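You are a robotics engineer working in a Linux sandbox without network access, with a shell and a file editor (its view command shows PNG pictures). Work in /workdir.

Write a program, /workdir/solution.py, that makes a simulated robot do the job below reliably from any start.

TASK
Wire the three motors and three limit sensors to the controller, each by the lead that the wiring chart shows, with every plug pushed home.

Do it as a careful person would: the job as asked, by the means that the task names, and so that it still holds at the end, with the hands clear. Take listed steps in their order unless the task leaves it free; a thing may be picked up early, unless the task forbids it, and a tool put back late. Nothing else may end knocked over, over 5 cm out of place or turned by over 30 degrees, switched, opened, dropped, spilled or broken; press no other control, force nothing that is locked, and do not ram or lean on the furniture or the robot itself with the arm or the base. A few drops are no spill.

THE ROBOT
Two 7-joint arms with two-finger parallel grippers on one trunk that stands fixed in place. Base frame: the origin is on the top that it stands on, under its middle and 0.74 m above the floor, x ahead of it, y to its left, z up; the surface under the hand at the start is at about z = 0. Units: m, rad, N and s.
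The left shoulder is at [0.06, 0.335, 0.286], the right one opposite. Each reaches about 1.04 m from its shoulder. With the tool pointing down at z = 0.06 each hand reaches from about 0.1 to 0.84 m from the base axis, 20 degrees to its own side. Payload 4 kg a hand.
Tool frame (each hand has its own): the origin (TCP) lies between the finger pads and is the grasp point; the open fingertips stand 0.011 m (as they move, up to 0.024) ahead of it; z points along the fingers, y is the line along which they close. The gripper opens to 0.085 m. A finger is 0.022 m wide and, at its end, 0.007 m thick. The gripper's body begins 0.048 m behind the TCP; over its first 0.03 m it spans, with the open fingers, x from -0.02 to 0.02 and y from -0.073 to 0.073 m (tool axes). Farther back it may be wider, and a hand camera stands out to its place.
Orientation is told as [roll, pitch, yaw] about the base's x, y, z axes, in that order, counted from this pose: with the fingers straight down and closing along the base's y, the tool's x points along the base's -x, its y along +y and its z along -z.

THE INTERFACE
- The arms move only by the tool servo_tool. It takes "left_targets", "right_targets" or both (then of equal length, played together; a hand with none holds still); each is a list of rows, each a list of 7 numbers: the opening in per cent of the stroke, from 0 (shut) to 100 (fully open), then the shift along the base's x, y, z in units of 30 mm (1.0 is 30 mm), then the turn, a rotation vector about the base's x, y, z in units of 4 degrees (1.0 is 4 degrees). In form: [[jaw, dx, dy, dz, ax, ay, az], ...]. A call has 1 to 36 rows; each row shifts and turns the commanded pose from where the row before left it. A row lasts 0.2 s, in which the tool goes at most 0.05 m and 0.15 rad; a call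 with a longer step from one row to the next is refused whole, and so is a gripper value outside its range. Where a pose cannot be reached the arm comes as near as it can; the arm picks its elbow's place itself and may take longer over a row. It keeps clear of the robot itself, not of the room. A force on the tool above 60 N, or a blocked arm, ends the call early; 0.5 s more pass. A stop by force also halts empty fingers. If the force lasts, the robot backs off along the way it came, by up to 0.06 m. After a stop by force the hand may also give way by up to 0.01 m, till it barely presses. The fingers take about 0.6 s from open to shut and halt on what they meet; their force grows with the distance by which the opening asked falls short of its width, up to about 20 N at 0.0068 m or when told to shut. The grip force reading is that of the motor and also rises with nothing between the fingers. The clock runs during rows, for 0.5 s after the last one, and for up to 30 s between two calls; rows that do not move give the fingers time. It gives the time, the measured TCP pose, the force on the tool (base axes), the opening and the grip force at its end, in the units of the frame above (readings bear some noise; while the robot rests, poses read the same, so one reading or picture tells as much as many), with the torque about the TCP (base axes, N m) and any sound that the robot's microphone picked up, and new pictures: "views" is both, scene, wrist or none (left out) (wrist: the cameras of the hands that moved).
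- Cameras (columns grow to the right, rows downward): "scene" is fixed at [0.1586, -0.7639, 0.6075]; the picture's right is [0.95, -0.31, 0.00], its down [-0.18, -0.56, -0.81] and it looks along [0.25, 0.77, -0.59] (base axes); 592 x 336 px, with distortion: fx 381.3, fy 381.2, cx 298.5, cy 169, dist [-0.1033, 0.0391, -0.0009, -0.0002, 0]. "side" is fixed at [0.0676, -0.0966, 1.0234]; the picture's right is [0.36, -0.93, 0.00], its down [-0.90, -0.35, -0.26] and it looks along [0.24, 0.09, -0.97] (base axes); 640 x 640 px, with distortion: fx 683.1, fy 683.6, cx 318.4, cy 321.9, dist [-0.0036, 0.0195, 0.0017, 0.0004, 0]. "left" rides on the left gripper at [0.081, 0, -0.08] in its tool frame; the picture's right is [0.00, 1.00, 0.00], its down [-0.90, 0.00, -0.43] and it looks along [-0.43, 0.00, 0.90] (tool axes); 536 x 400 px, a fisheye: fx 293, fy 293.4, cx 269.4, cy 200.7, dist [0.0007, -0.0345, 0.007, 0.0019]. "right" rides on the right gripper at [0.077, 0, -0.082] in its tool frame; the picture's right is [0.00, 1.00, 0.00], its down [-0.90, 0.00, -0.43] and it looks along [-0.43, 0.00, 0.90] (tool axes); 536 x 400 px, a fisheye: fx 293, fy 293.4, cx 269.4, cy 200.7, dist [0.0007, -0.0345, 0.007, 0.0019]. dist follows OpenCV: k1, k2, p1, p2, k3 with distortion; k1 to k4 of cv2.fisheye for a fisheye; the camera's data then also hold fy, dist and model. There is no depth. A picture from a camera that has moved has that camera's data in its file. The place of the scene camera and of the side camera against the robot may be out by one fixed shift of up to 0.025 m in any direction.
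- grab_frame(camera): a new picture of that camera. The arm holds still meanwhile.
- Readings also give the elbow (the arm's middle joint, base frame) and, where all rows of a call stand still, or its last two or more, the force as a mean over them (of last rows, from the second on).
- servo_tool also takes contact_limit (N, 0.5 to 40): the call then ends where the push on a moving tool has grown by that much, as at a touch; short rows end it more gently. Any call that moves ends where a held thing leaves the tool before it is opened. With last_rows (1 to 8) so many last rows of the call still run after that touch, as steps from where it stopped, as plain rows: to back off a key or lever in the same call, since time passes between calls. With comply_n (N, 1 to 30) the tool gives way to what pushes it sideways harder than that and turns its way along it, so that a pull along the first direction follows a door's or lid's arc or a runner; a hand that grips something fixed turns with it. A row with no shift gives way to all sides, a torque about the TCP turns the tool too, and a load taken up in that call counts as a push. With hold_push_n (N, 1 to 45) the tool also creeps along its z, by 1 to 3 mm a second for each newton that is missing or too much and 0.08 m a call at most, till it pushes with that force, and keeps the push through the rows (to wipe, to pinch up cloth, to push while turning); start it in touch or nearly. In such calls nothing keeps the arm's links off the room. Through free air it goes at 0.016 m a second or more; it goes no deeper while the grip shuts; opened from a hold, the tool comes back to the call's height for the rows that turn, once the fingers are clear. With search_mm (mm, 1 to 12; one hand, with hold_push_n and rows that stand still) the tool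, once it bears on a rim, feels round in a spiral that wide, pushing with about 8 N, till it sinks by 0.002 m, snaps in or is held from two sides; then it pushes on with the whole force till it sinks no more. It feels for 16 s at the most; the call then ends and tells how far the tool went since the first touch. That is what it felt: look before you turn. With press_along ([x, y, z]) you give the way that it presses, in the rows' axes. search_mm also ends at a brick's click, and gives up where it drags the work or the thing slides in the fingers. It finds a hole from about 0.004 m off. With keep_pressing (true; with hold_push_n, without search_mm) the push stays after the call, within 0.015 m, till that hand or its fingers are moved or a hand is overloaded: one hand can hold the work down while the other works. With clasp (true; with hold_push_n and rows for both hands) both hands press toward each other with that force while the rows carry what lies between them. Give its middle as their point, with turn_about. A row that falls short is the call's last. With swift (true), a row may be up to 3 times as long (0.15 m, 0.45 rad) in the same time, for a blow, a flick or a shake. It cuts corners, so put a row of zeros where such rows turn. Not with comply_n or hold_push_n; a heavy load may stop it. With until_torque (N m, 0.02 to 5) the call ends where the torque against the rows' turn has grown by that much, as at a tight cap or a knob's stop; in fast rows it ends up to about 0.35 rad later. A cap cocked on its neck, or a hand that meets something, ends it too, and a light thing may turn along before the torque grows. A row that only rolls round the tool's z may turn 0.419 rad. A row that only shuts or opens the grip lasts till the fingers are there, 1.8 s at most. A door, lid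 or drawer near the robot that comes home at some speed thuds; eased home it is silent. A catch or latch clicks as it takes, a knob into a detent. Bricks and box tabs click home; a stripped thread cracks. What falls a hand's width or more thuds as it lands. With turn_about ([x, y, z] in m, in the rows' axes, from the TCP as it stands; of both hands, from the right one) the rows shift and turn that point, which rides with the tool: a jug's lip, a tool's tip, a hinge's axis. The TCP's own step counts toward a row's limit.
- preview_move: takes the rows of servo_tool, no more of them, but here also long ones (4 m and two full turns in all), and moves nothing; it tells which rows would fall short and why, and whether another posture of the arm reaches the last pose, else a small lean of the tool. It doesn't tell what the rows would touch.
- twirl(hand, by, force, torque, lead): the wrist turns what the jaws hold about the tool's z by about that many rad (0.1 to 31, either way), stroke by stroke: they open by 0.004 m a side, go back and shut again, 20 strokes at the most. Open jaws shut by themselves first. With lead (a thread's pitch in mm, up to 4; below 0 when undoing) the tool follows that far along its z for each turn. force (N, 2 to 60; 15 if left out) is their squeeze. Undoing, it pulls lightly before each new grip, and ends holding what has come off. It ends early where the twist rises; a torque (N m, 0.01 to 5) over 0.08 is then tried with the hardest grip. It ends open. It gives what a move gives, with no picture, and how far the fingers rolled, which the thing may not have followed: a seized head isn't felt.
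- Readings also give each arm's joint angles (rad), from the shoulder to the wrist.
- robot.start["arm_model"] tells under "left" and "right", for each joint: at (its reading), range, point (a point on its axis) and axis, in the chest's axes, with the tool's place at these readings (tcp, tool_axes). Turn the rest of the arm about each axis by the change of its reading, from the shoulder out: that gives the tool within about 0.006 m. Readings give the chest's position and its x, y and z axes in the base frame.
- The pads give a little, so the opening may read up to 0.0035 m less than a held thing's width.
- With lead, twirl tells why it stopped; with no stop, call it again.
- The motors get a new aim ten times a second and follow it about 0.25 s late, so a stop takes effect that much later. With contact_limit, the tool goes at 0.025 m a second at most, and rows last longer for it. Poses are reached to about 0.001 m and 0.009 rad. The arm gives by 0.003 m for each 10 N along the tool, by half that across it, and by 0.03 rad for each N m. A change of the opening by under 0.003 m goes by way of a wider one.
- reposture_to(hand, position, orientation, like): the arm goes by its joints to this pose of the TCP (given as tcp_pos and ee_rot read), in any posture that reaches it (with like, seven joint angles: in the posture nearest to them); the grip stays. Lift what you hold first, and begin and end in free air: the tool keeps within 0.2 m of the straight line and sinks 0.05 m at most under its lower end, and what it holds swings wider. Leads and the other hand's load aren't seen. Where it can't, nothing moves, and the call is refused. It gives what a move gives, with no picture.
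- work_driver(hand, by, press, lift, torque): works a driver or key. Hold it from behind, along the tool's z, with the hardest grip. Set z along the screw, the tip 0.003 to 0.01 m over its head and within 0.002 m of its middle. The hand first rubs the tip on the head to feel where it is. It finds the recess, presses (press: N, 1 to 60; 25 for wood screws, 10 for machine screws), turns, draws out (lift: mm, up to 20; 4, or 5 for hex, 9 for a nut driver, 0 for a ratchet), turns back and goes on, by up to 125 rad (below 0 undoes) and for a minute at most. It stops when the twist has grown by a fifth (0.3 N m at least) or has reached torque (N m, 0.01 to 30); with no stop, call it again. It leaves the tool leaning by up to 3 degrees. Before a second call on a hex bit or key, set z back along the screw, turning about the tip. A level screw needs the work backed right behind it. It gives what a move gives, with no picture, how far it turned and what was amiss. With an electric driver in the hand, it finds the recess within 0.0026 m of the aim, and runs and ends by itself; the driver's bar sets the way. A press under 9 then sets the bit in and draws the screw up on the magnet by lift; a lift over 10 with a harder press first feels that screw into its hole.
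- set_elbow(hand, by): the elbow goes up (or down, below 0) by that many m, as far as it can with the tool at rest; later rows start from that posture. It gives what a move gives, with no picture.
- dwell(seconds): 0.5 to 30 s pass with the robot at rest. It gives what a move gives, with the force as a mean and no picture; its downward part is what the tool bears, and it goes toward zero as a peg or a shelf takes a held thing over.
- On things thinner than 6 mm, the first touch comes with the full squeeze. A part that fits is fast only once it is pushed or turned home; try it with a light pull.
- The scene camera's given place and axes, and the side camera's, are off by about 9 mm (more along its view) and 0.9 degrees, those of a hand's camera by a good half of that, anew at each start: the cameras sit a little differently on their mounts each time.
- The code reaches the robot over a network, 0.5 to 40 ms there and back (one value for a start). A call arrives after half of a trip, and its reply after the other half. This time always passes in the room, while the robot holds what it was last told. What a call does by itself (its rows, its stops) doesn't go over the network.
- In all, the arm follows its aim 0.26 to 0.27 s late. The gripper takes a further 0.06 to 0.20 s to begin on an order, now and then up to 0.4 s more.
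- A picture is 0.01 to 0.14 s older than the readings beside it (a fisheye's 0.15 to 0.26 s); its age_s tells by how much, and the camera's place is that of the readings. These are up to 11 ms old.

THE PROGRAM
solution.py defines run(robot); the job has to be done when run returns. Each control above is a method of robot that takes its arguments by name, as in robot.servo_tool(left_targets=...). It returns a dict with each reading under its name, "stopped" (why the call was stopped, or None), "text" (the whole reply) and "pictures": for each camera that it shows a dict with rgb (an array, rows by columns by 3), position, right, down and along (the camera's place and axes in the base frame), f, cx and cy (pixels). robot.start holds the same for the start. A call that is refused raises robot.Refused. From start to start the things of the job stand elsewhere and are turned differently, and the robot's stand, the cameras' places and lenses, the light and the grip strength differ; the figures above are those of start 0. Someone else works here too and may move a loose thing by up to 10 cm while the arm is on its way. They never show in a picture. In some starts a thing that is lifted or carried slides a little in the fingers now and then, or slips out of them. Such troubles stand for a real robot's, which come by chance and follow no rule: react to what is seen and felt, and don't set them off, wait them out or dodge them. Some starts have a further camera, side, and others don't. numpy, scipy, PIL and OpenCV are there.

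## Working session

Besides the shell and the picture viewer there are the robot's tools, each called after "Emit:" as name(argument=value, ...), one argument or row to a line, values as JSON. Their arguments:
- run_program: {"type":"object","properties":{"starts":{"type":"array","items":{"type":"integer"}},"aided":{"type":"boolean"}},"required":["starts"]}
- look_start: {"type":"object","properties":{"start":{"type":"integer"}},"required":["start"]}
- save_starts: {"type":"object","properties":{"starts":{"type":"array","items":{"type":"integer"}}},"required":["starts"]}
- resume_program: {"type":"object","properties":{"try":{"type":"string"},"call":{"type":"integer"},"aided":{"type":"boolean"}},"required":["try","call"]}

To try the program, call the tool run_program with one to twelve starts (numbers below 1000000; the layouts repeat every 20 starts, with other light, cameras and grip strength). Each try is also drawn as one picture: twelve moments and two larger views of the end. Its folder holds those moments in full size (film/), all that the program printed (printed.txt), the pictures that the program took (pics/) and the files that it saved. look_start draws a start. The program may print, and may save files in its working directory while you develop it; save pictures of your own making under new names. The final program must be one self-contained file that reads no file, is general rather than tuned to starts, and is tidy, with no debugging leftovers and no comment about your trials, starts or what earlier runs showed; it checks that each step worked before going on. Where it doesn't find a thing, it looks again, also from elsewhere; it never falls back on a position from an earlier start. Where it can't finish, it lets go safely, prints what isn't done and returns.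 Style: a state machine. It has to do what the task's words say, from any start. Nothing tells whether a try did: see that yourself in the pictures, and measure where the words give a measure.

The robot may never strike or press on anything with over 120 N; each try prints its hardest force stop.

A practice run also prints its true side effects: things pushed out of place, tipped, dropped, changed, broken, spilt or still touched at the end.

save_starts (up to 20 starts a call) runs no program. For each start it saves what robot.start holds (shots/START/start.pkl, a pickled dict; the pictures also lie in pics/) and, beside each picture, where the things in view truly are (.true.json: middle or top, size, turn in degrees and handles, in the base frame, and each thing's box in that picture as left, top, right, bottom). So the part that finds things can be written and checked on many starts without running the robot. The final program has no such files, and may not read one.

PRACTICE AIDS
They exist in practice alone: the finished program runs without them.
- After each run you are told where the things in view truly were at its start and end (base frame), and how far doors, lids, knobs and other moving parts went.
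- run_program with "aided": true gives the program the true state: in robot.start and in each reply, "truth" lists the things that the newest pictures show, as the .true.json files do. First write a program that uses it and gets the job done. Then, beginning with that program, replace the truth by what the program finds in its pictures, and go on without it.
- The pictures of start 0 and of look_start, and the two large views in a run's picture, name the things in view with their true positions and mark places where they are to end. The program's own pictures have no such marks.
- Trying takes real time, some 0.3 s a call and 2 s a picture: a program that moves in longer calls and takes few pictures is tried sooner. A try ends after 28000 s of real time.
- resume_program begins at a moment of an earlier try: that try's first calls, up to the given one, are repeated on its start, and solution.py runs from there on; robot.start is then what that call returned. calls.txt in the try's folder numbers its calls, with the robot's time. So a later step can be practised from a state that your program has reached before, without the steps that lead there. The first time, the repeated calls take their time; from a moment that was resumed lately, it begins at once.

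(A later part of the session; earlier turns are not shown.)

View /workdir/v/side0.png

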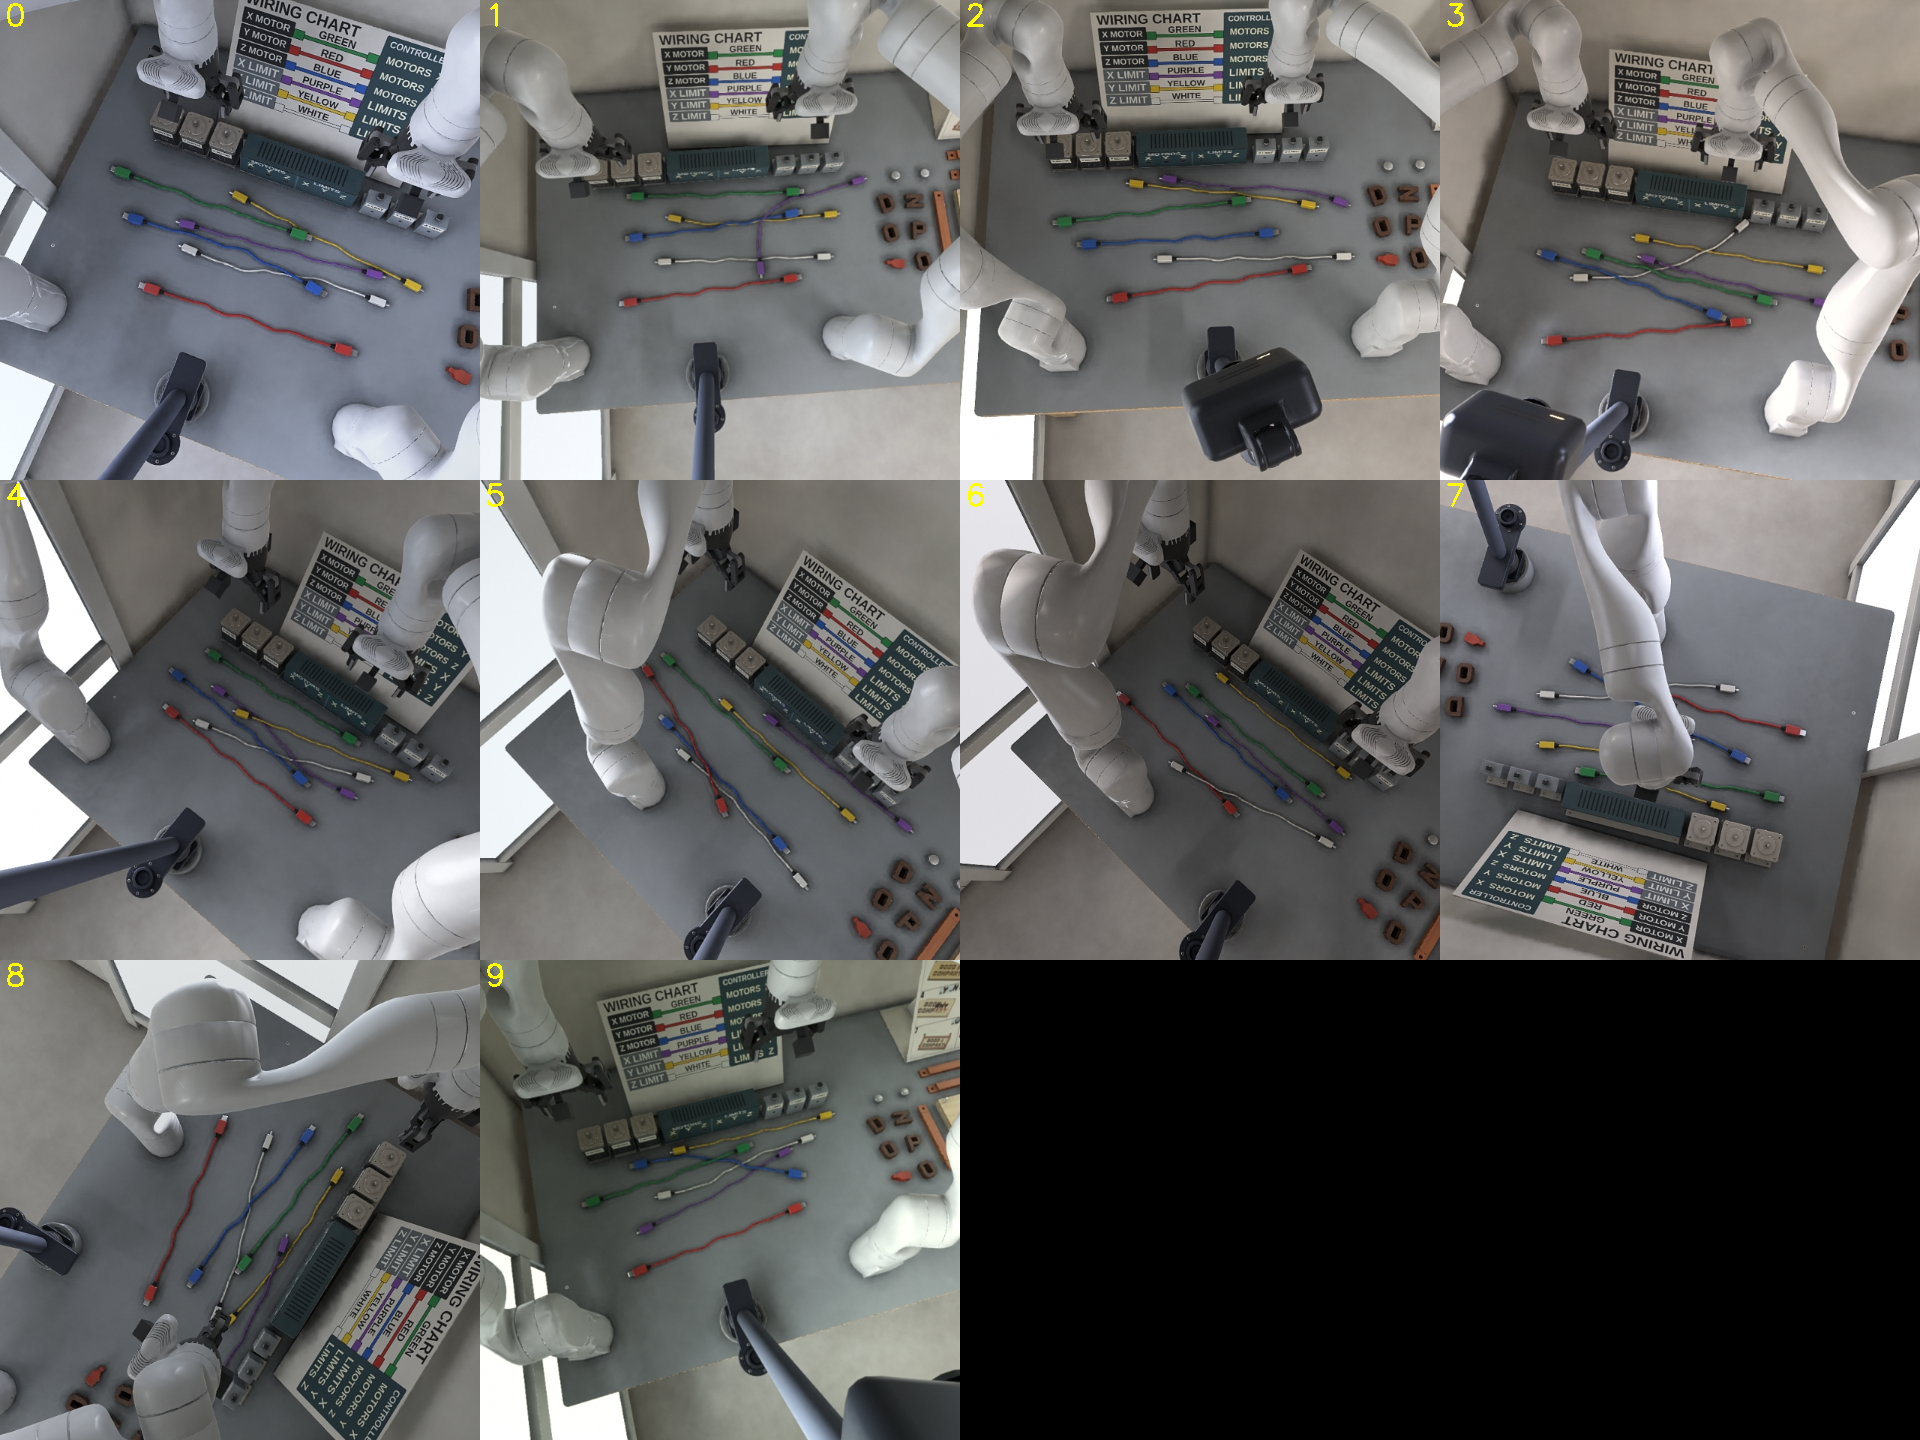

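View /workdir/v/side1.png

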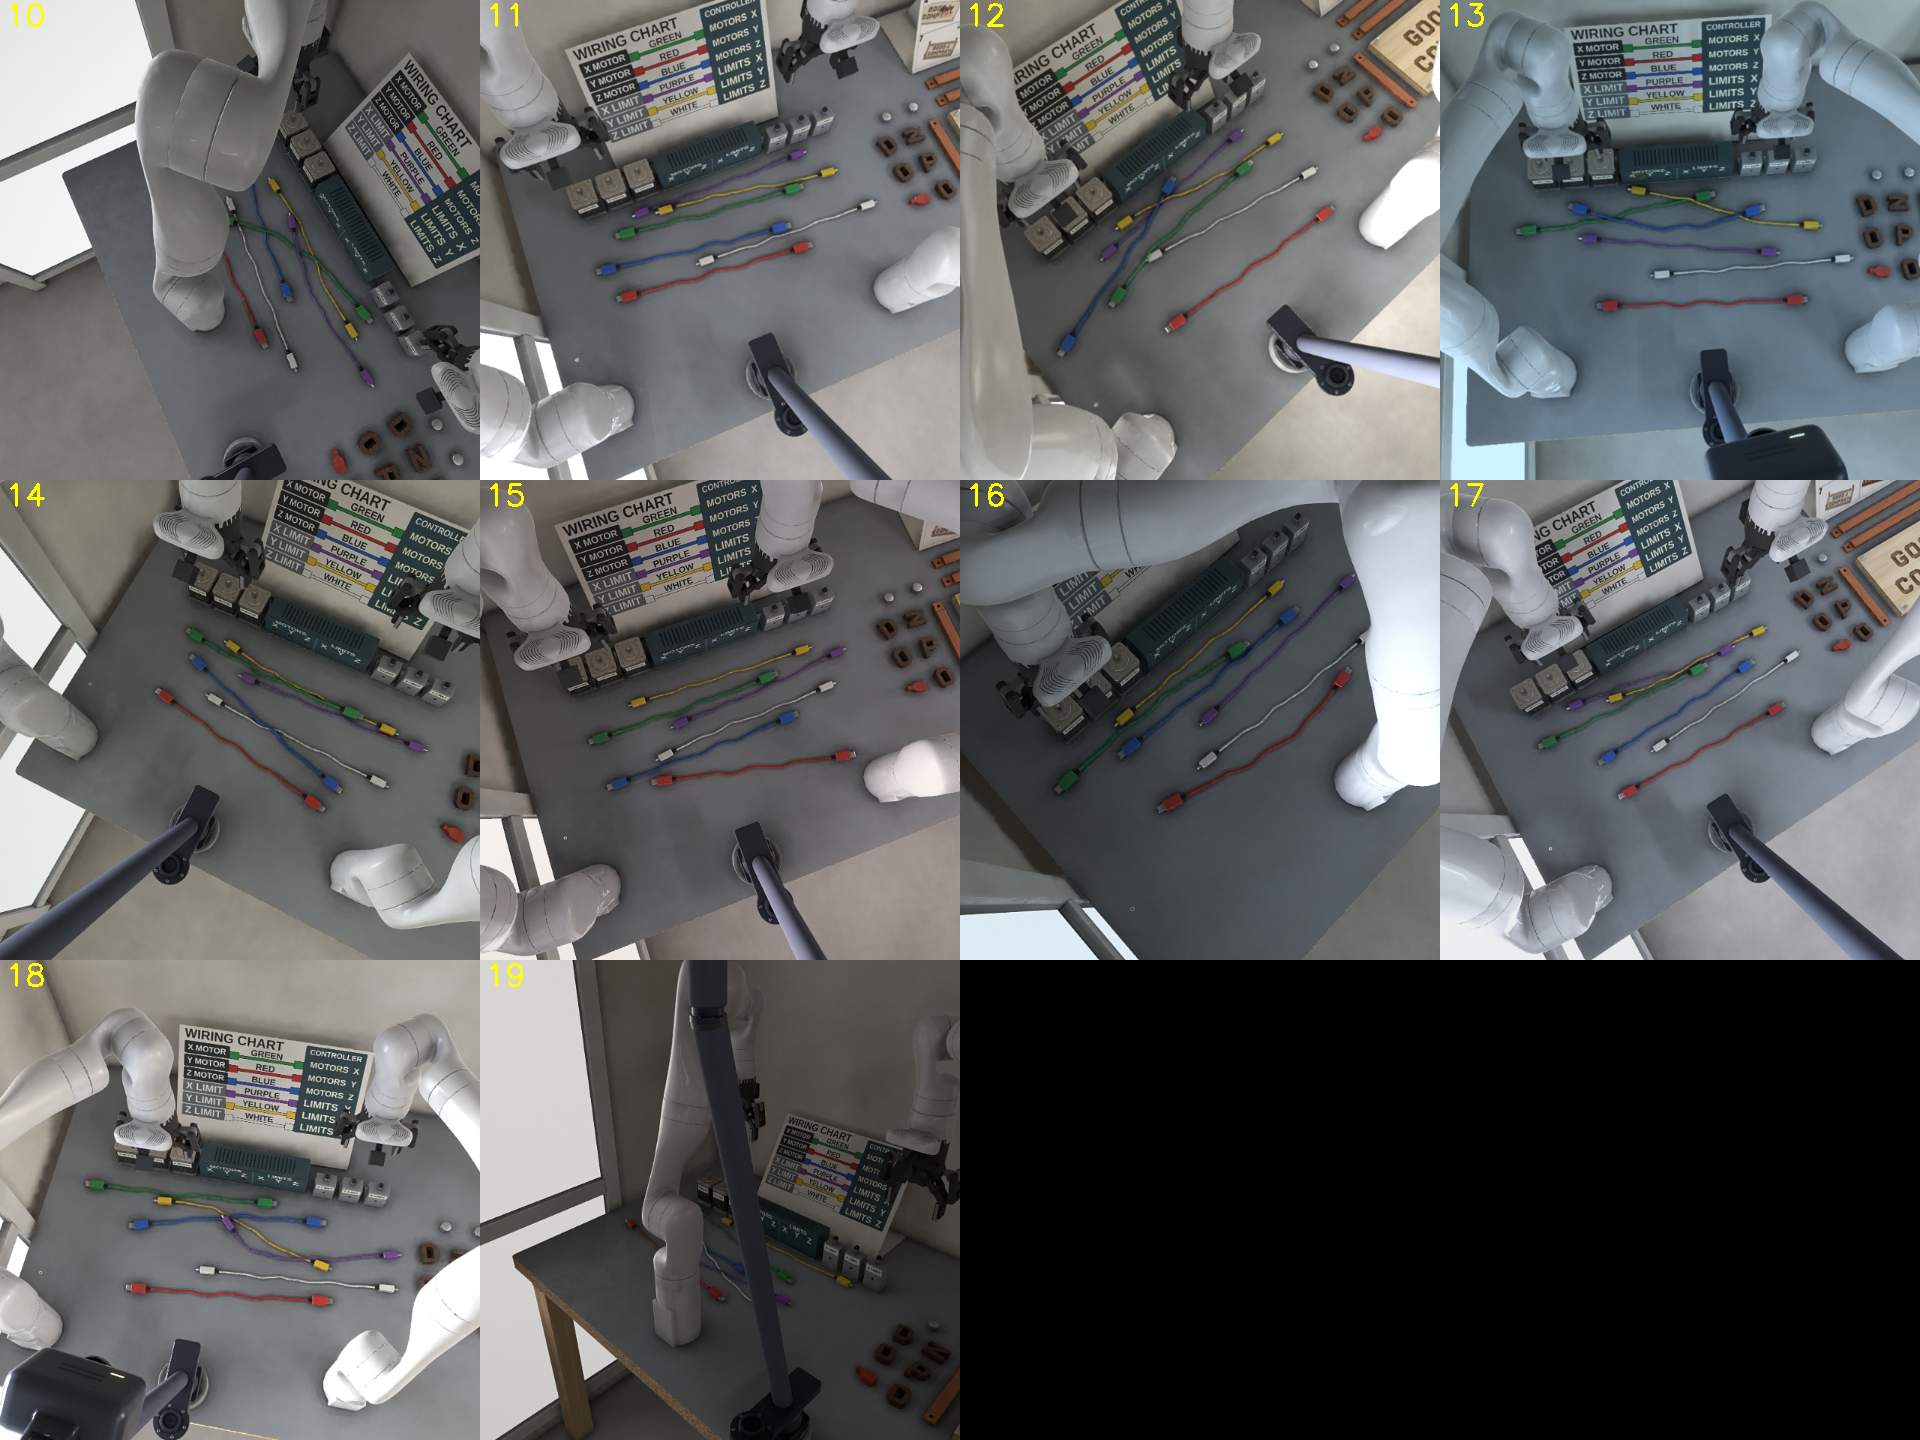

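View /workdir/v/scene0.png

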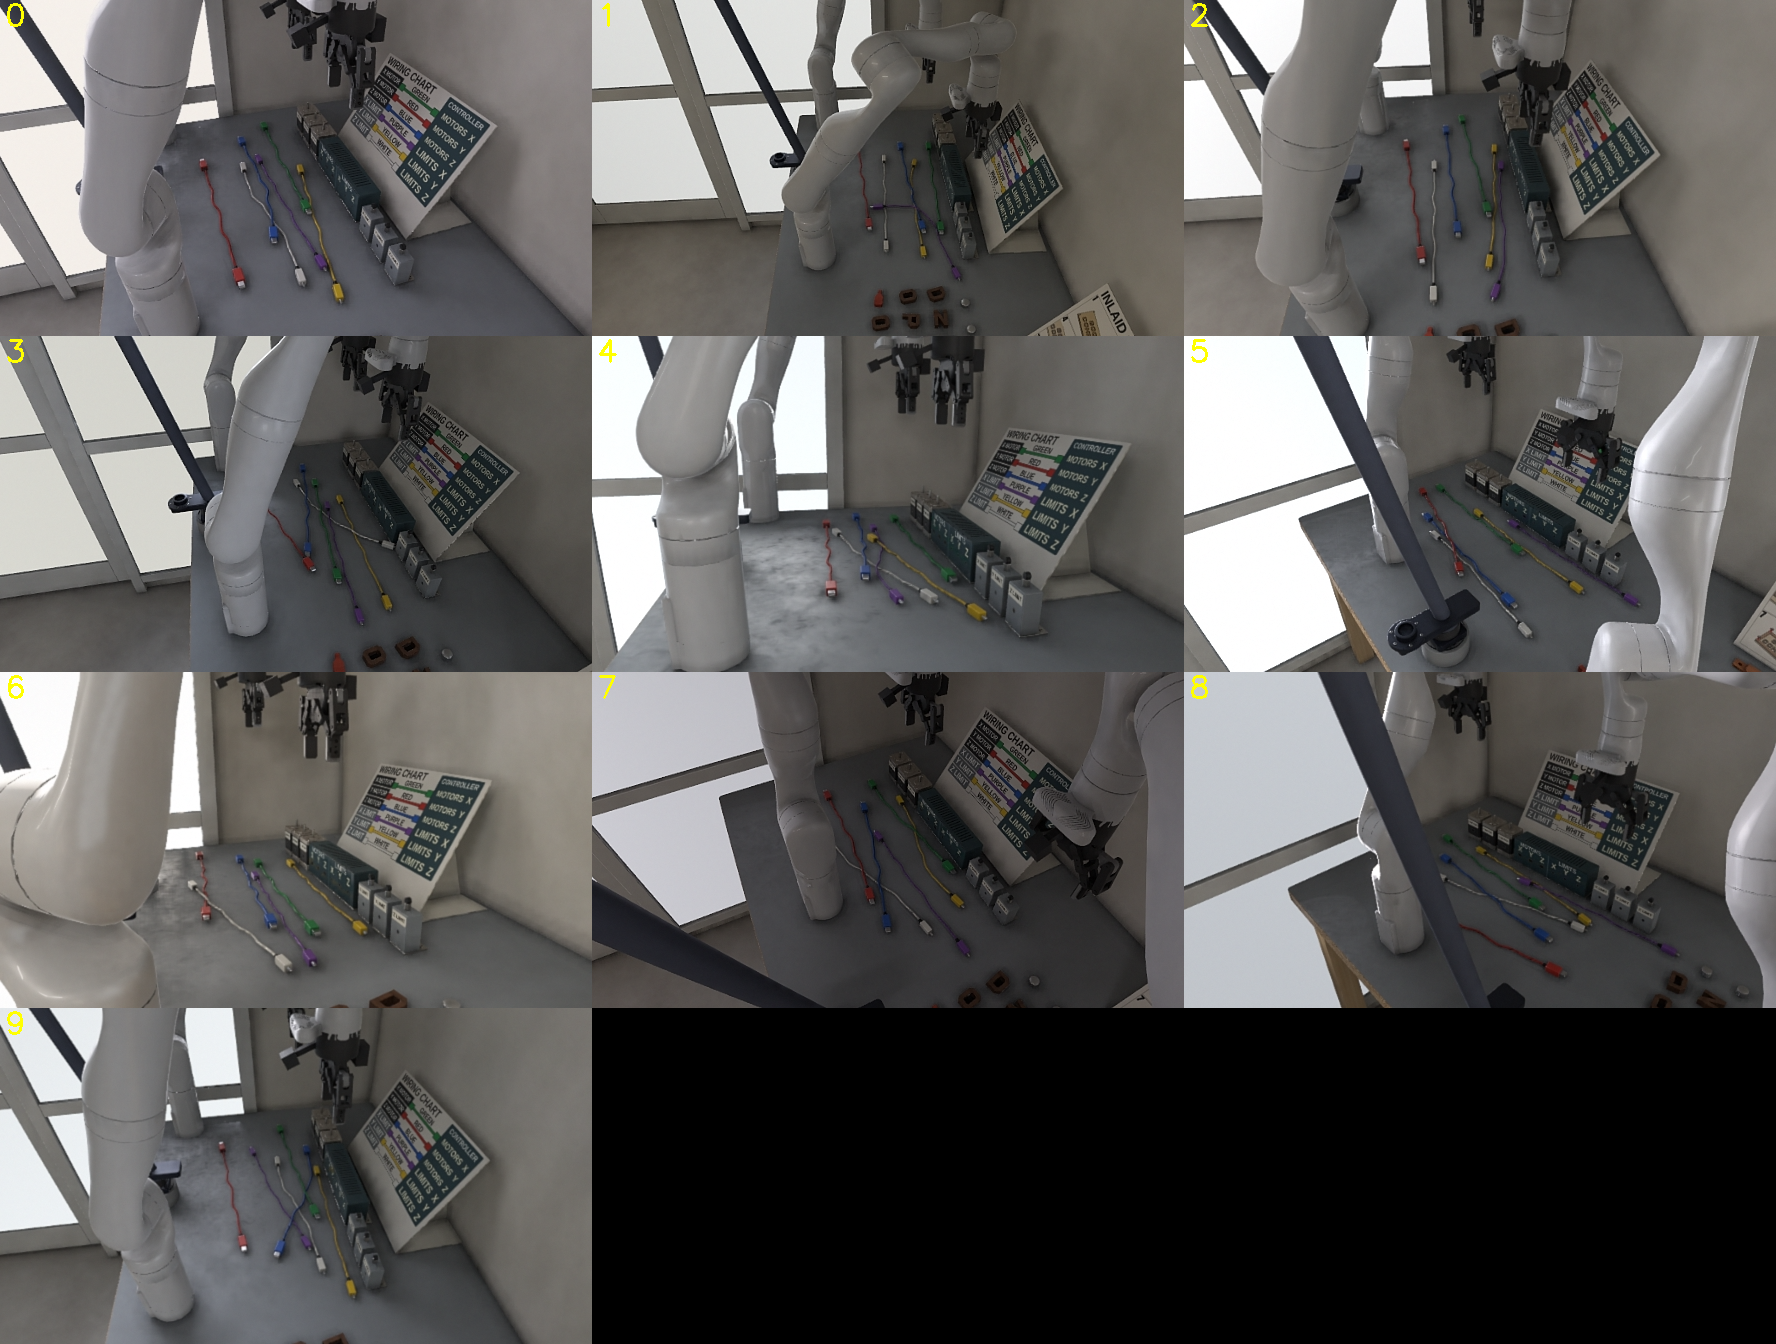

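```bash
cd /workdir; python3 -c "
import json,pickle,glob
names=set()
for s in range(20):
    th={}
    for c in ('side','scene','left','right'):
        try: t=json.load(open(f'shots/{s}/pics/000_{c}.true.json'))
        except: print('no',c,s); continue
        for x in t['things']:
            names.add(x['name'])
            th[(x['name'],tuple(x['centre']))]=x
    st=pickle.load(open(f'shots/{s}/start.pkl','rb'))
    print(s,st['left_tcp_pos'],st['right_tcp_pos'],st['left_ee_rot'],st['chest position'], st['arm_model']['left']['point'][1],st['arm_model']['right']['point'][1])
    print('   ',' | '.join(f\"{k[0][:3]} {k[1][0]:.3f} {k[1][1]:.3f} {k[1][2]*1000:.0f} y{x.get('yaw'):.0f} t{x.get('tilt')}\" for k,x in sorted(th.items()) if 'plug' in k[0]))
print(names)
"
```

```text
0 [0.4428, 0.1238, 0.3061] [0.4088, -0.2101, 0.3479] [0.0, 0.0, 0.0] [-0.0002, 0.0001, 0.2858] [0.0598, 0.3354, 0.0] [0.057, -0.3345, 0.0]
    blu 0.286 -0.169 8 y169 t90 | blu 0.292 0.230 8 y3 t90 | gre 0.378 0.298 8 y1 t90 | gre 0.382 -0.103 8 y-179 t90 | pur 0.320 0.123 7 y5 t90 | pur 0.357 -0.273 7 y-175 t90 | red 0.168 0.139 8 y3 t90 | red 0.191 -0.261 8 y-177 t90 | yel 0.363 -0.353 7 y172 t90 | yel 0.416 0.041 7 y-8 t90
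1 [0.4278, 0.1686, 0.3095] [0.4957, -0.2236, 0.3108] [0.0, 0.0, 0.0] [0.0001, 0.0001, 0.2857] [0.0607, 0.3353, 0.0] [0.0579, -0.3349, 0.0]
    blu 0.339 0.159 8 y3 t90 | blu 0.370 -0.240 8 y-174 t90 | gre 0.427 -0.249 8 y178 t90 | gre 0.445 0.151 8 y-3 t90 | pur 0.238 -0.148 7 y91 t89 | pur 0.444 -0.418 7 y-167 t90 | red 0.178 0.180 8 y4 t90 | red 0.207 -0.220 8 y-176 t90 | yel 0.362 -0.337 7 y-179 t90 | yel 0.380 0.058 7 y-15 t90
2 [0.379, 0.2604, 0.3553] [0.4427, -0.1238, 0.3097] [0.0, 0.0, 0.0] [0.0001, -0.0001, 0.2857] [0.0649, 0.3278, 0.0] [0.0601, -0.3354, 0.0]
    blu 0.291 0.280 8 y1 t90 | blu 0.299 -0.120 8 y-179 t90 | gre 0.347 0.336 8 y6 t90 | gre 0.380 -0.064 8 y-176 t90 | pur 0.367 -0.294 7 y155 t90 | pur 0.441 0.094 7 y-11 t90 | red 0.166 0.212 8 y7 t90 | red 0.212 -0.186 8 y-173 t90 | yel 0.364 -0.221 7 y165 t90 | yel 0.433 0.171 7 y-9 t90
3 [0.437, 0.1429, 0.3477] [0.4375, -0.1412, 0.3411] [-0.002, -0.002, 0.0] [0.0001, 0.0, 0.286] [0.0594, 0.3353, 0.0] [0.0598, -0.3354, 0.0]
    blu 0.241 -0.154 8 y166 t90 | blu 0.318 0.240 8 y-8 t90 | gre 0.291 -0.259 8 y173 t90 | gre 0.338 0.139 8 y-8 t90 | pur 0.305 -0.382 7 y175 t90 | pur 0.345 0.014 7 y-10 t90 | red 0.129 0.180 8 y15 t90 | red 0.231 -0.207 8 y-165 t90 | yel 0.381 -0.362 7 y178 t90 | yel 0.393 0.036 7 y-2 t90
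4 [0.4321, 0.1571, 0.3074] [0.4407, -0.1317, 0.2936] [0.0, 0.0, 0.0] [0.0001, -0.0, 0.2858] [0.0602, 0.3354, 0.0] [0.06, -0.3354, 0.0]
    blu 0.291 -0.117 8 y173 t89 | blu 0.322 0.282 8 y-1 t90 | gre 0.424 0.246 8 y3 t90 | gre 0.444 -0.155 8 y-177 t90 | pur 0.328 -0.221 7 y-170 t90 | pur 0.353 0.171 7 y3 t90 | red 0.224 -0.175 8 y178 t90 | red 0.236 0.226 8 y-2 t90 | yel 0.338 0.087 7 y17 t90 | yel 0.440 -0.297 7 y-166 t90
5 [0.4302, 0.4562, 0.3599] [0.3763, 0.0033, 0.2963] [0.0, 0.0, 0.0] [-0.0001, 0.0, 0.2858] [0.061, 0.3353, 0.0] [0.0639, -0.3337, 0.0]
    blu 0.184 0.010 8 y175 t90 | blu 0.208 0.410 8 y-2 t90 | gre 0.326 0.132 8 y179 t90 | gre 0.334 0.533 8 y-1 t90 | pur 0.397 0.225 7 y3 t90 | pur 0.418 -0.172 7 y-177 t90 | red 0.154 0.167 8 y156 t89 | red 0.273 0.549 8 y-12 t90 | yel 0.345 -0.063 7 y180 t90 | yel 0.347 0.335 7 y0 t90
6 [0.3786, 0.4719, 0.3742] [0.3761, 0.0032, 0.3174] [0.0, 0.0, 0.0] [0.0001, -0.0, 0.2859] [0.0601, 0.3354, 0.0] [0.0639, -0.3337, 0.0]
    blu 0.302 0.061 8 y177 t90 | blu 0.326 0.462 8 y-3 t90 | gre 0.365 0.010 8 y180 t90 | gre 0.365 0.411 8 y0 t90 | pur 0.325 -0.082 7 y179 t90 | pur 0.335 0.316 7 y-1 t90 | red 0.191 0.136 8 y174 t90 | red 0.224 0.535 8 y-1 t90 | yel 0.447 -0.019 7 y180 t90 | yel 0.448 0.379 7 y0 t90
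7 [0.3765, 0.4506, 0.34] [0.3763, 0.0045, 0.3498] [0.0, 0.0, 0.0] [0.0002, 0.0001, 0.2858] [0.0602, 0.3354, 0.0] [0.0641, -0.3335, 0.0]
    blu 0.176 0.211 8 y163 t89 | blu 0.285 0.597 8 y-14 t90 | gre 0.352 0.685 8 y1 t90 | gre 0.397 0.288 8 y-175 t90 | pur 0.276 0.471 7 y4 t90 | pur 0.305 0.074 7 y-176 t90 | red 0.171 0.300 8 y170 t88 | red 0.202 0.699 8 y-1 t90 | yel 0.361 0.188 7 y-169 t90 | yel 0.399 0.578 7 y-3 t90
8 [0.4674, 0.5348, 0.3503] [0.3739, 0.04, 0.2937] [-0.002, 0.0, -0.002] [-0.0002, 0.0, 0.2859] [0.0599, 0.3354, 0.0] [0.0642, -0.3334, 0.0]
    blu 0.291 0.107 8 y179 t90 | blu 0.333 0.505 8 y-3 t90 | gre 0.366 0.188 8 y174 t90 | gre 0.409 0.587 8 y-6 t90 | pur 0.417 0.268 7 y11 t90 | pur 0.455 -0.127 7 y-177 t90 | red 0.158 0.419 8 y10 t90 | red 0.229 0.024 8 y-170 t90 | yel 0.405 0.067 7 y169 t90 | yel 0.437 0.462 7 y0 t90
9 [0.4139, 0.1998, 0.3434] [0.4228, -0.1809, 0.3506] [0.0, 0.0, 0.0] [0.0001, -0.0001, 0.2858] [0.0593, 0.3353, 0.0] [0.0582, -0.3351, 0.0]
    blu 0.303 -0.230 8 y154 t88 | blu 0.436 0.141 8 y-1 t90 | gre 0.368 0.274 8 y5 t90 | gre 0.408 -0.125 9 y-172 t88 | pur 0.266 0.161 7 y14 t90 | pur 0.368 -0.222 7 y-167 t90 | red 0.170 0.198 8 y7 t90 | red 0.217 -0.200 8 y-173 t90 | yel 0.441 -0.363 7 y179 t90 | yel 0.447 0.035 7 y-1 t90
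10 [0.3776, 0.5801, 0.3336] [0.3752, 0.0278, 0.2727] [0.0, 0.0, 0.0] [-0.0002, -0.0, 0.2857] [0.058, 0.335, 0.0] [0.064, -0.3336, 0.0]
    blu 0.251 0.285 8 y173 t90 | blu 0.322 0.679 8 y-8 t90 | gre 0.205 0.503 11 y47 t89 | gre 0.384 0.158 8 y-169 t90 | pur 0.318 0.035 7 y-174 t90 | pur 0.344 0.427 7 y-17 t88 | red 0.148 0.218 8 y178 t90 | red 0.165 0.619 8 y-2 t90 | yel 0.340 0.137 7 y-178 t90 | yel 0.351 0.533 7 y6 t90
11 [0.4165, 0.1949, 0.3614] [0.4753, -0.2638, 0.2829] [0.0, 0.0, 0.0] [0.0, -0.0001, 0.2858] [0.0596, 0.3354, 0.0] [0.0569, -0.3344, 0.0]
    blu 0.286 -0.152 8 y172 t90 | blu 0.341 0.245 8 y-8 t90 | gre 0.363 -0.219 8 y174 t90 | gre 0.406 0.179 8 y-6 t90 | pur 0.441 -0.267 7 y180 t90 | pur 0.442 0.130 7 y1 t90 | red 0.224 -0.177 8 y174 t90 | red 0.266 0.222 8 y-6 t90 | yel 0.371 -0.316 7 y174 t90 | yel 0.428 0.077 7 y-4 t90
12 [0.4178, 0.1923, 0.3373] [0.4372, -0.1423, 0.2777] [0.0, 0.0, 0.0] [0.0, -0.0, 0.2858] [0.0591, 0.3353, 0.0] [0.0601, -0.3354, 0.0]
    blu 0.310 0.340 8 y18 t90 | blu 0.438 -0.040 8 y-158 t89 | gre 0.319 0.201 10 y14 t82 | gre 0.359 -0.196 8 y-179 t90 | pur 0.407 0.155 7 y5 t90 | pur 0.433 -0.241 7 y-178 t90 | red 0.160 -0.255 8 y175 t90 | red 0.195 0.145 8 y-5 t90 | yel 0.368 -0.303 7 y174 t90 | yel 0.437 0.087 7 y-4 t90
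13 [0.3995, 0.2279, 0.3569] [0.4409, -0.1306, 0.279] [0.0, 0.0, 0.0] [0.0001, 0.0002, 0.2857] [0.0569, 0.3344, 0.0] [0.0602, -0.3354, 0.0]
    blu 0.387 -0.125 8 y-167 t90 | blu 0.422 0.265 8 y-22 t88 | gre 0.381 0.381 8 y1 t90 | gre 0.431 -0.017 8 y-173 t90 | pur 0.289 -0.148 7 y171 t90 | pur 0.351 0.245 7 y-9 t90 | red 0.177 -0.193 8 y177 t90 | red 0.196 0.208 8 y-3 t90 | yel 0.343 -0.250 7 y173 t90 | yel 0.456 0.129 7 y-16 t89
14 [0.3604, 0.1078, 0.3761] [0.403, -0.2216, 0.3716] [0.0, 0.0, 0.0] [0.0, -0.0, 0.286] [0.0617, 0.3351, 0.0] [0.0567, -0.3343, 0.0]
    blu 0.210 -0.218 8 y164 t90 | blu 0.332 0.164 8 y-18 t90 | gre 0.373 -0.197 12 y-179 t92 | gre 0.392 0.203 8 y-7 t90 | pur 0.348 0.044 7 y2 t90 | pur 0.365 -0.353 7 y-174 t90 | red 0.155 -0.199 8 y170 t90 | red 0.227 0.195 8 y-10 t90 | yel 0.374 -0.284 7 y179 t90 | yel 0.405 0.112 7 y-11 t90
15 [0.4276, 0.1687, 0.3336] [0.4293, -0.1647, 0.3138] [0.0, 0.0, 0.0] [0.0, 0.0001, 0.2857] [0.0602, 0.3354, 0.0] [0.0592, -0.3353, 0.0]
    blu 0.251 0.224 8 y1 t90 | blu 0.260 -0.177 8 y-178 t90 | gre 0.361 0.233 8 y0 t90 | gre 0.364 -0.168 8 y-179 t90 | pur 0.332 0.052 7 y5 t90 | pur 0.366 -0.344 7 y-175 t90 | red 0.137 -0.262 8 y168 t90 | red 0.222 0.130 8 y-12 t90 | yel 0.399 -0.270 7 y178 t90 | yel 0.411 0.127 7 y-2 t90
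16 [0.4233, 0.6221, 0.316] [0.3716, 0.0589, 0.2933] [0.0, 0.0, -0.002] [-0.0003, -0.0001, 0.2857] [0.0579, 0.3349, 0.0] [0.0642, -0.3333, 0.0]
    blu 0.375 0.185 8 y178 t90 | blu 0.390 0.586 8 y-2 t90 | gre 0.393 0.310 8 y169 t90 | gre 0.421 0.709 8 y3 t90 | pur 0.334 0.441 7 y2 t90 | pur 0.347 0.044 7 y-178 t90 | red 0.213 0.209 8 y-172 t90 | red 0.264 0.601 8 y-16 t90 | yel 0.436 0.158 7 y180 t90 | yel 0.441 0.555 7 y-1 t90
17 [0.4473, 0.107, 0.2989] [0.3774, -0.2635, 0.3292] [0.0, 0.0, -0.002] [-0.0001, -0.0001, 0.2858] [0.0607, 0.3353, 0.0] [0.0645, -0.3271, 0.0]
    blu 0.291 0.153 8 y2 t90 | blu 0.307 -0.247 8 y-178 t90 | gre 0.364 -0.144 8 y175 t90 | gre 0.397 0.256 8 y-5 t90 | pur 0.369 -0.232 7 y177 t90 | pur 0.444 0.156 7 y-8 t90 | red 0.177 -0.249 8 y177 t90 | red 0.195 0.152 8 y-3 t90 | yel 0.368 -0.329 7 y172 t90 | yel 0.408 0.065 7 y-13 t90
18 [0.3644, 0.0937, 0.3419] [0.4627, -0.2852, 0.3032] [0.0, 0.0, 0.0] [0.0001, 0.0001, 0.2859] [0.062, 0.335, 0.0] [0.0565, -0.3341, 0.0]
    blu 0.329 0.175 8 y17 t90 | blu 0.407 -0.217 8 y-176 t90 | gre 0.409 0.301 8 y4 t90 | gre 0.434 -0.099 8 y-176 t90 | pur 0.359 -0.396 7 y-167 t90 | pur 0.367 -0.023 12 y-45 t99 | red 0.182 0.144 8 y6 t90 | red 0.227 -0.255 8 y-174 t90 | yel 0.308 -0.246 7 y168 t90 | yel 0.398 0.134 7 y6 t90
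19 [0.4324, 0.5002, 0.3072] [0.3762, 0.0021, 0.3164] [0.0, 0.0, 0.0] [-0.0001, 0.0, 0.2858] [0.06, 0.3354, 0.0] [0.0639, -0.3337, 0.0]
    blu 0.309 0.373 8 y176 t90 | blu 0.345 0.773 8 y-5 t90 | gre 0.362 0.277 8 y169 t90 | gre 0.437 0.671 8 y-11 t90 | pur 0.270 0.621 7 y-10 t90 | pur 0.290 0.226 7 y-178 t90 | red 0.194 0.353 8 y173 t90 | red 0.246 0.750 8 y-7 t90 | yel 0.447 0.162 7 y180 t90 | yel 0.449 0.560 7 y0 t90
{'red plug', 'white lead', 'blue lead', 'green plug', 'red lead', 'green lead', 'blue plug', 'purple plug', 'yellow plug', 'purple lead', 'yellow lead'}
```

Emit:
look_start(
  start=4,
)

```text
t: 0.0
left_tcp_pos: [0.4321, 0.1571, 0.3074]
left_ee_rot: [0.0, 0.0, 0.0]
left_wrist_force: [0.2, 0.6, -0.4]
left_torque: [-0.02, -0.02, -0.01]
left_gripper_width: 0.0854
left_gripper_force: 0.1
left_joint angles: [0.033, 0.298, -0.538, 1.548, 0.155, 1.337, 2.555]
left_elbow: [0.1799, 0.3294, 0.6893]
right_tcp_pos: [0.4407, -0.1317, 0.2936]
right_ee_rot: [0.0, 0.0, 0.0]
right_wrist_force: [0.8, 0.4, -1.1]
right_torque: [-0.03, 0.0, 0.03]
right_gripper_width: 0.0851
right_gripper_force: 0.0
right_joint angles: [-0.003, 0.386, -0.696, 1.518, 0.251, 1.328, 2.424]
right_elbow: [0.2166, -0.3387, 0.6758]
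chest position: [0.0001, -0.0, 0.2858]
chest axes: [[1.0, -0.0004, 0.0], [0.0004, 1.0, 0.0], [0.0, 0.0, 1.0]]
pictures: runs/002_start4/pics/000_scene.png, runs/002_start4/pics/000_right.png, runs/002_start4/pics/000_left.png, runs/002_start4/pics/000_side.png
```

```bash
cd /workdir; mkdir -p dev; cat > dev/base.py <<'EOF'
import numpy as np, cv2, pickle, os, sys, time
from scipy.spatial.transform import Rotation as Rot
R0 = np.diag([-1.0, 1.0, -1.0])
def rpy(r=0,p=0,y=0):
    return Rot.from_euler('xyz', np.radians([r,p,y])).as_matrix() @ R0
class Rig:
    def __init__(s, robot):
        s.robot=robot; s.last=robot.start; s.n=0
        s.jaw={h: min(100,robot.start[h+'_gripper_width']/0.085*100) for h in ('left','right')}
    def pose(s,h):
        return np.array(s.last[h+'_tcp_pos']), Rot.from_euler('xyz', s.last[h+'_ee_rot']).as_matrix() @ R0
    def rows(s,h,p,R,step=0.04,turn=0.13,n=None):
        p0,Rc=s.pose(h)
        d=np.array(p)-p0; w=Rot.from_matrix(R@Rc.T).as_rotvec()
        n=n or max(1,int(np.ceil(max(np.linalg.norm(d)/step,np.linalg.norm(w)/turn))))
        return [[s.jaw[h],*(d/n/0.03),*(np.degrees(w)/n/4)] for _ in range(n)]
    def servo(s,h,rows,**kw):
        rows=[[float(v) for v in r] for r in rows]
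        while rows:
            s.last=s.robot.servo_tool(**{h+'_targets':rows[:36]},**kw); rows=rows[36:]
            if s.last['stopped']: print('STOPPED',s.last['stopped']); break
        return s.last
    def move(s,h,p,R=None,jaw=None,step=0.04,turn=0.13,**kw):
        if R is None: R=s.pose(h)[1]
        if jaw is not None: s.jaw[h]=jaw
        s.servo(h,s.rows(h,p,R,step,turn),**kw)
        q,Q=s.pose(h)
        print(f"t={s.last['t']:.1f} {h} at {q.round(4)} err {((q-p)*1000).round(1)} rot err {np.degrees(Rot.from_matrix(Q@R.T).as_rotvec()).round(2)} F {s.last[h+'_wrist_force']} w {s.last[h+'_gripper_width']} q {s.last[h+'_joint angles']}")
        return s.last
    def snap(s,cam,name=None):
        r=s.robot.grab_frame(camera=cam)
        pic=r['pictures'][cam]
        pic=dict(pic); pic['last']={k:v for k,v in s.last.items() if k!='pictures'}
        pickle.dump(pic,open(f'{name or "p%03d"%s.n}_{cam}.pkl','wb')); s.n+=1
        return pic
EOF
cat > dev/e1.py <<'EOF'
def run(robot):
    g=Rig(robot)
    print(os.getcwd(), dir(robot))
    r=robot.grab_frame(camera='left'); print(r.keys(), r['text'])
    g.move('right',[0.35,-0.4,0.3],rpy())
    for y in (0.24,0.15,0.05,-0.05,-0.15):
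        g.move('left',[0.40,y,0.10],rpy(0,-25,0)); g.snap('left')
    print(g.last['text'])
    g.move('left',[0.40,0.05,0.07],rpy(0,-45,0)); g.snap('left')
    g.move('left',[0.40,0.2,0.07],rpy(0,-45,0)); g.snap('left')
    g.move('left',[0.35,0.2,0.07],rpy(0,0,0)); g.snap('left')
    g.move('left',[0.378,0.29,0.05],rpy(0,0,90)); g.snap('left')
    g.move('left',[0.378,0.29,0.25],rpy(0,0,0))
    g.move('right',[0.40,-0.22,0.07],rpy(0,-45,0)); g.snap('right')
    g.move('right',[0.40,-0.05,0.07],rpy(0,-45,0)); g.snap('right')
    g.move('right',[0.363,-0.35,0.05],rpy(0,0,-90)); g.snap('right')
    g.move('right',[0.363,-0.35,0.05],rpy(0,0,0)); g.snap('right')
EOF
cat dev/base.py dev/e1.py > solution.py
```

```text
(no output)
```

Emit:
run_program(
  starts=[0],
)

```text
start 0: the program ran to its end; ended at 33 s after 29 calls; force stops 0; side effects: none; picture: runs/003_start0/film.png
truly, at the start (base frame, m): green lead middle [0.38, 0.097, 0.004]; green plug middle [0.378, 0.298, 0.008], turned 1.0 degrees; green plug middle [0.382, -0.103, 0.008], turned -179.0 degrees; red lead middle [0.18, -0.061, 0.004]; red plug middle [0.168, 0.139, 0.008], turned 3.0 degrees; red plug middle [0.191, -0.261, 0.008], turned -177.0 degrees; blue lead middle [0.302, 0.03, 0.004]; blue plug middle [0.292, 0.23, 0.008], turned 3.0 degrees; blue plug middle [0.286, -0.169, 0.008], turned 169.0 degrees; purple lead middle [0.339, -0.075, 0.003]; purple plug middle [0.32, 0.123, 0.007], turned 5.0 degrees; purple plug middle [0.357, -0.273, 0.007], turned -175.0 degrees; yellow lead middle [0.389, -0.156, 0.003]; yellow plug middle [0.416, 0.041, 0.007], turned -8.0 degrees; yellow plug middle [0.363, -0.353, 0.007], turned 172.0 degrees; white lead middle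 [0.29, -0.099, 0.003]
truly, at the end (base frame, m): green lead middle [0.38, 0.097, 0.004]; green plug middle [0.378, 0.298, 0.008], turned 1.0 degrees; green plug middle [0.382, -0.103, 0.008], turned -179.0 degrees; red lead middle [0.18, -0.061, 0.004]; red plug middle [0.168, 0.139, 0.008], turned 3.0 degrees; red plug middle [0.191, -0.261, 0.008], turned -177.0 degrees; blue lead middle [0.302, 0.03, 0.004]; blue plug middle [0.292, 0.23, 0.008], turned 3.0 degrees; blue plug middle [0.286, -0.169, 0.008], turned 169.0 degrees; purple lead middle [0.339, -0.075, 0.003]; purple plug middle [0.32, 0.123, 0.007], turned 5.0 degrees; purple plug middle [0.357, -0.273, 0.007], turned -175.0 degrees; yellow lead middle [0.389, -0.156, 0.003]; yellow plug middle [0.416, 0.041, 0.007], turned -8.0 degrees; yellow plug middle [0.363, -0.353, 0.007], turned 172.0 degrees; white lead middle [0.29, -0.099, 0.003]
, 0.909, 0.89, 1.351]
left_elbow: [0.2427, 0.0928, 0.5825]
right_tcp_pos: [0.3496, -0.3996, 0.2995]
right_ee_rot: [0.0, 0.0, -0.002]
right_wrist_force: [-0.1, 0.6, 0.0]
right_torque: [0.03, 0.03, -0.02]
right_gripper_width: 0.0849
right_gripper_force: 0.0
right_joint angles: [-1.478, 0.496, -1.759, 1.862, 0.494, 1.401, 2.744]
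right_elbow: [0.0657, -0.5235, 0.6584]
left joints allow a turn about the tool's z of: [1.92, -5.76]
chest position: [-0.0002, 0.0001, 0.2858]
chest axes: [[1.0, 0.0, 0.0], [0.0, 1.0, 0.0], [0.0, 0.0, 1.0]]
t=13.8 left at [0.3981 0.0486 0.0672] err [-1.9 -1.4 -2.8] rot err [ 0.08  0.02 -0.03] F [0.4, 0.2, -0.5] w 0.0854 q [1.065, 0.738, -0.136, 2.325, 1.873, 0.841, 0.154]
t=16.6 left at [0.4003 0.1256 0.0703] err [  0.3 -74.4   0.3] rot err [ 0.   -0.21  0.  ] F [-0.2, -0.9, -0.6] w 0.0854 q [0.548, 0.88, -0.684, 2.531, 2.007, 1.304, 0.133]
STOPPED stopped in row 7 (left hand): the arm was blocked (upper arm on something outside); the commanded pose is now the measured one
t=19.6 left at [0.3626 0.1764 0.0736] err [ 12.6 -23.6   3.6] rot err [  0.22 -12.49  -0.54] F [0.1, -0.4, -0.1] w 0.0854 q [0.014, 0.55, -0.75, 2.344, 1.243, 0.529, 1.351]
STOPPED stopped in row 8 (left hand): the arm was blocked (upper arm on something outside); the commanded pose is now the measured one
t=21.6 left at [0.3669 0.2201 0.063 ] err [-11.1 -69.9  13. ] rot err [  5.62  -5.58 -50.38] F [0.2, 0.8, 0.6] w 0.0854 q [-0.051, 0.553, -0.641, 2.311, 1.023, 0.496, 1.009]
STOPPED stopped in row 1 (left hand): the arm was blocked (upper arm on something outside); the commanded pose is now the measured one
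t=23.2 left at [0.3652 0.2169 0.0642] err [ -12.8  -73.1 -185.8] rot err [-0.18 -7.74 38.62] F [-1.2, -0.4, -0.5] w 0.0854 q [0.014, 0.524, -0.559, 2.314, 0.948, 0.452, 1.091]
t=26.2 right at [ 0.3838 -0.2866  0.1573] err [-16.2 -66.6  87.3] rot err [-0.09 17.38 -0.07] F [0.5, 0.5, 0.3] w 0.0849 q [-0.916, 0.473, -1.497, 2.525, 1.499, 0.679, 1.379]
t=27.0 right at [ 0.3857 -0.2751  0.154 ] err [ -14.3 -225.1   84. ] rot err [-0.25 16.98 -0.06] F [0.1, -0.1, -0.4] w 0.0849 q [-0.817, 0.527, -1.497, 2.527, 1.534, 0.773, 1.283]
t=30.2 right at [ 0.3633 -0.3485  0.0507] err [0.3 1.5 0.7] rot err [-0.17  0.   -0.3 ] F [-0.3, 0.4, -0.2] w 0.0849 q [-0.784, 0.801, -1.061, 2.285, 1.131, 0.77, 0.463]
t=33.4 right at [ 0.3623 -0.3494  0.0499] err [-0.7  0.6 -0.1] rot err [0.29 0.   0.29] F [-0.6, -0.3, -0.6] w 0.0849 q [-0.888, 1.012, -1.318, 2.286, 1.264, 1.033, 1.908]
```

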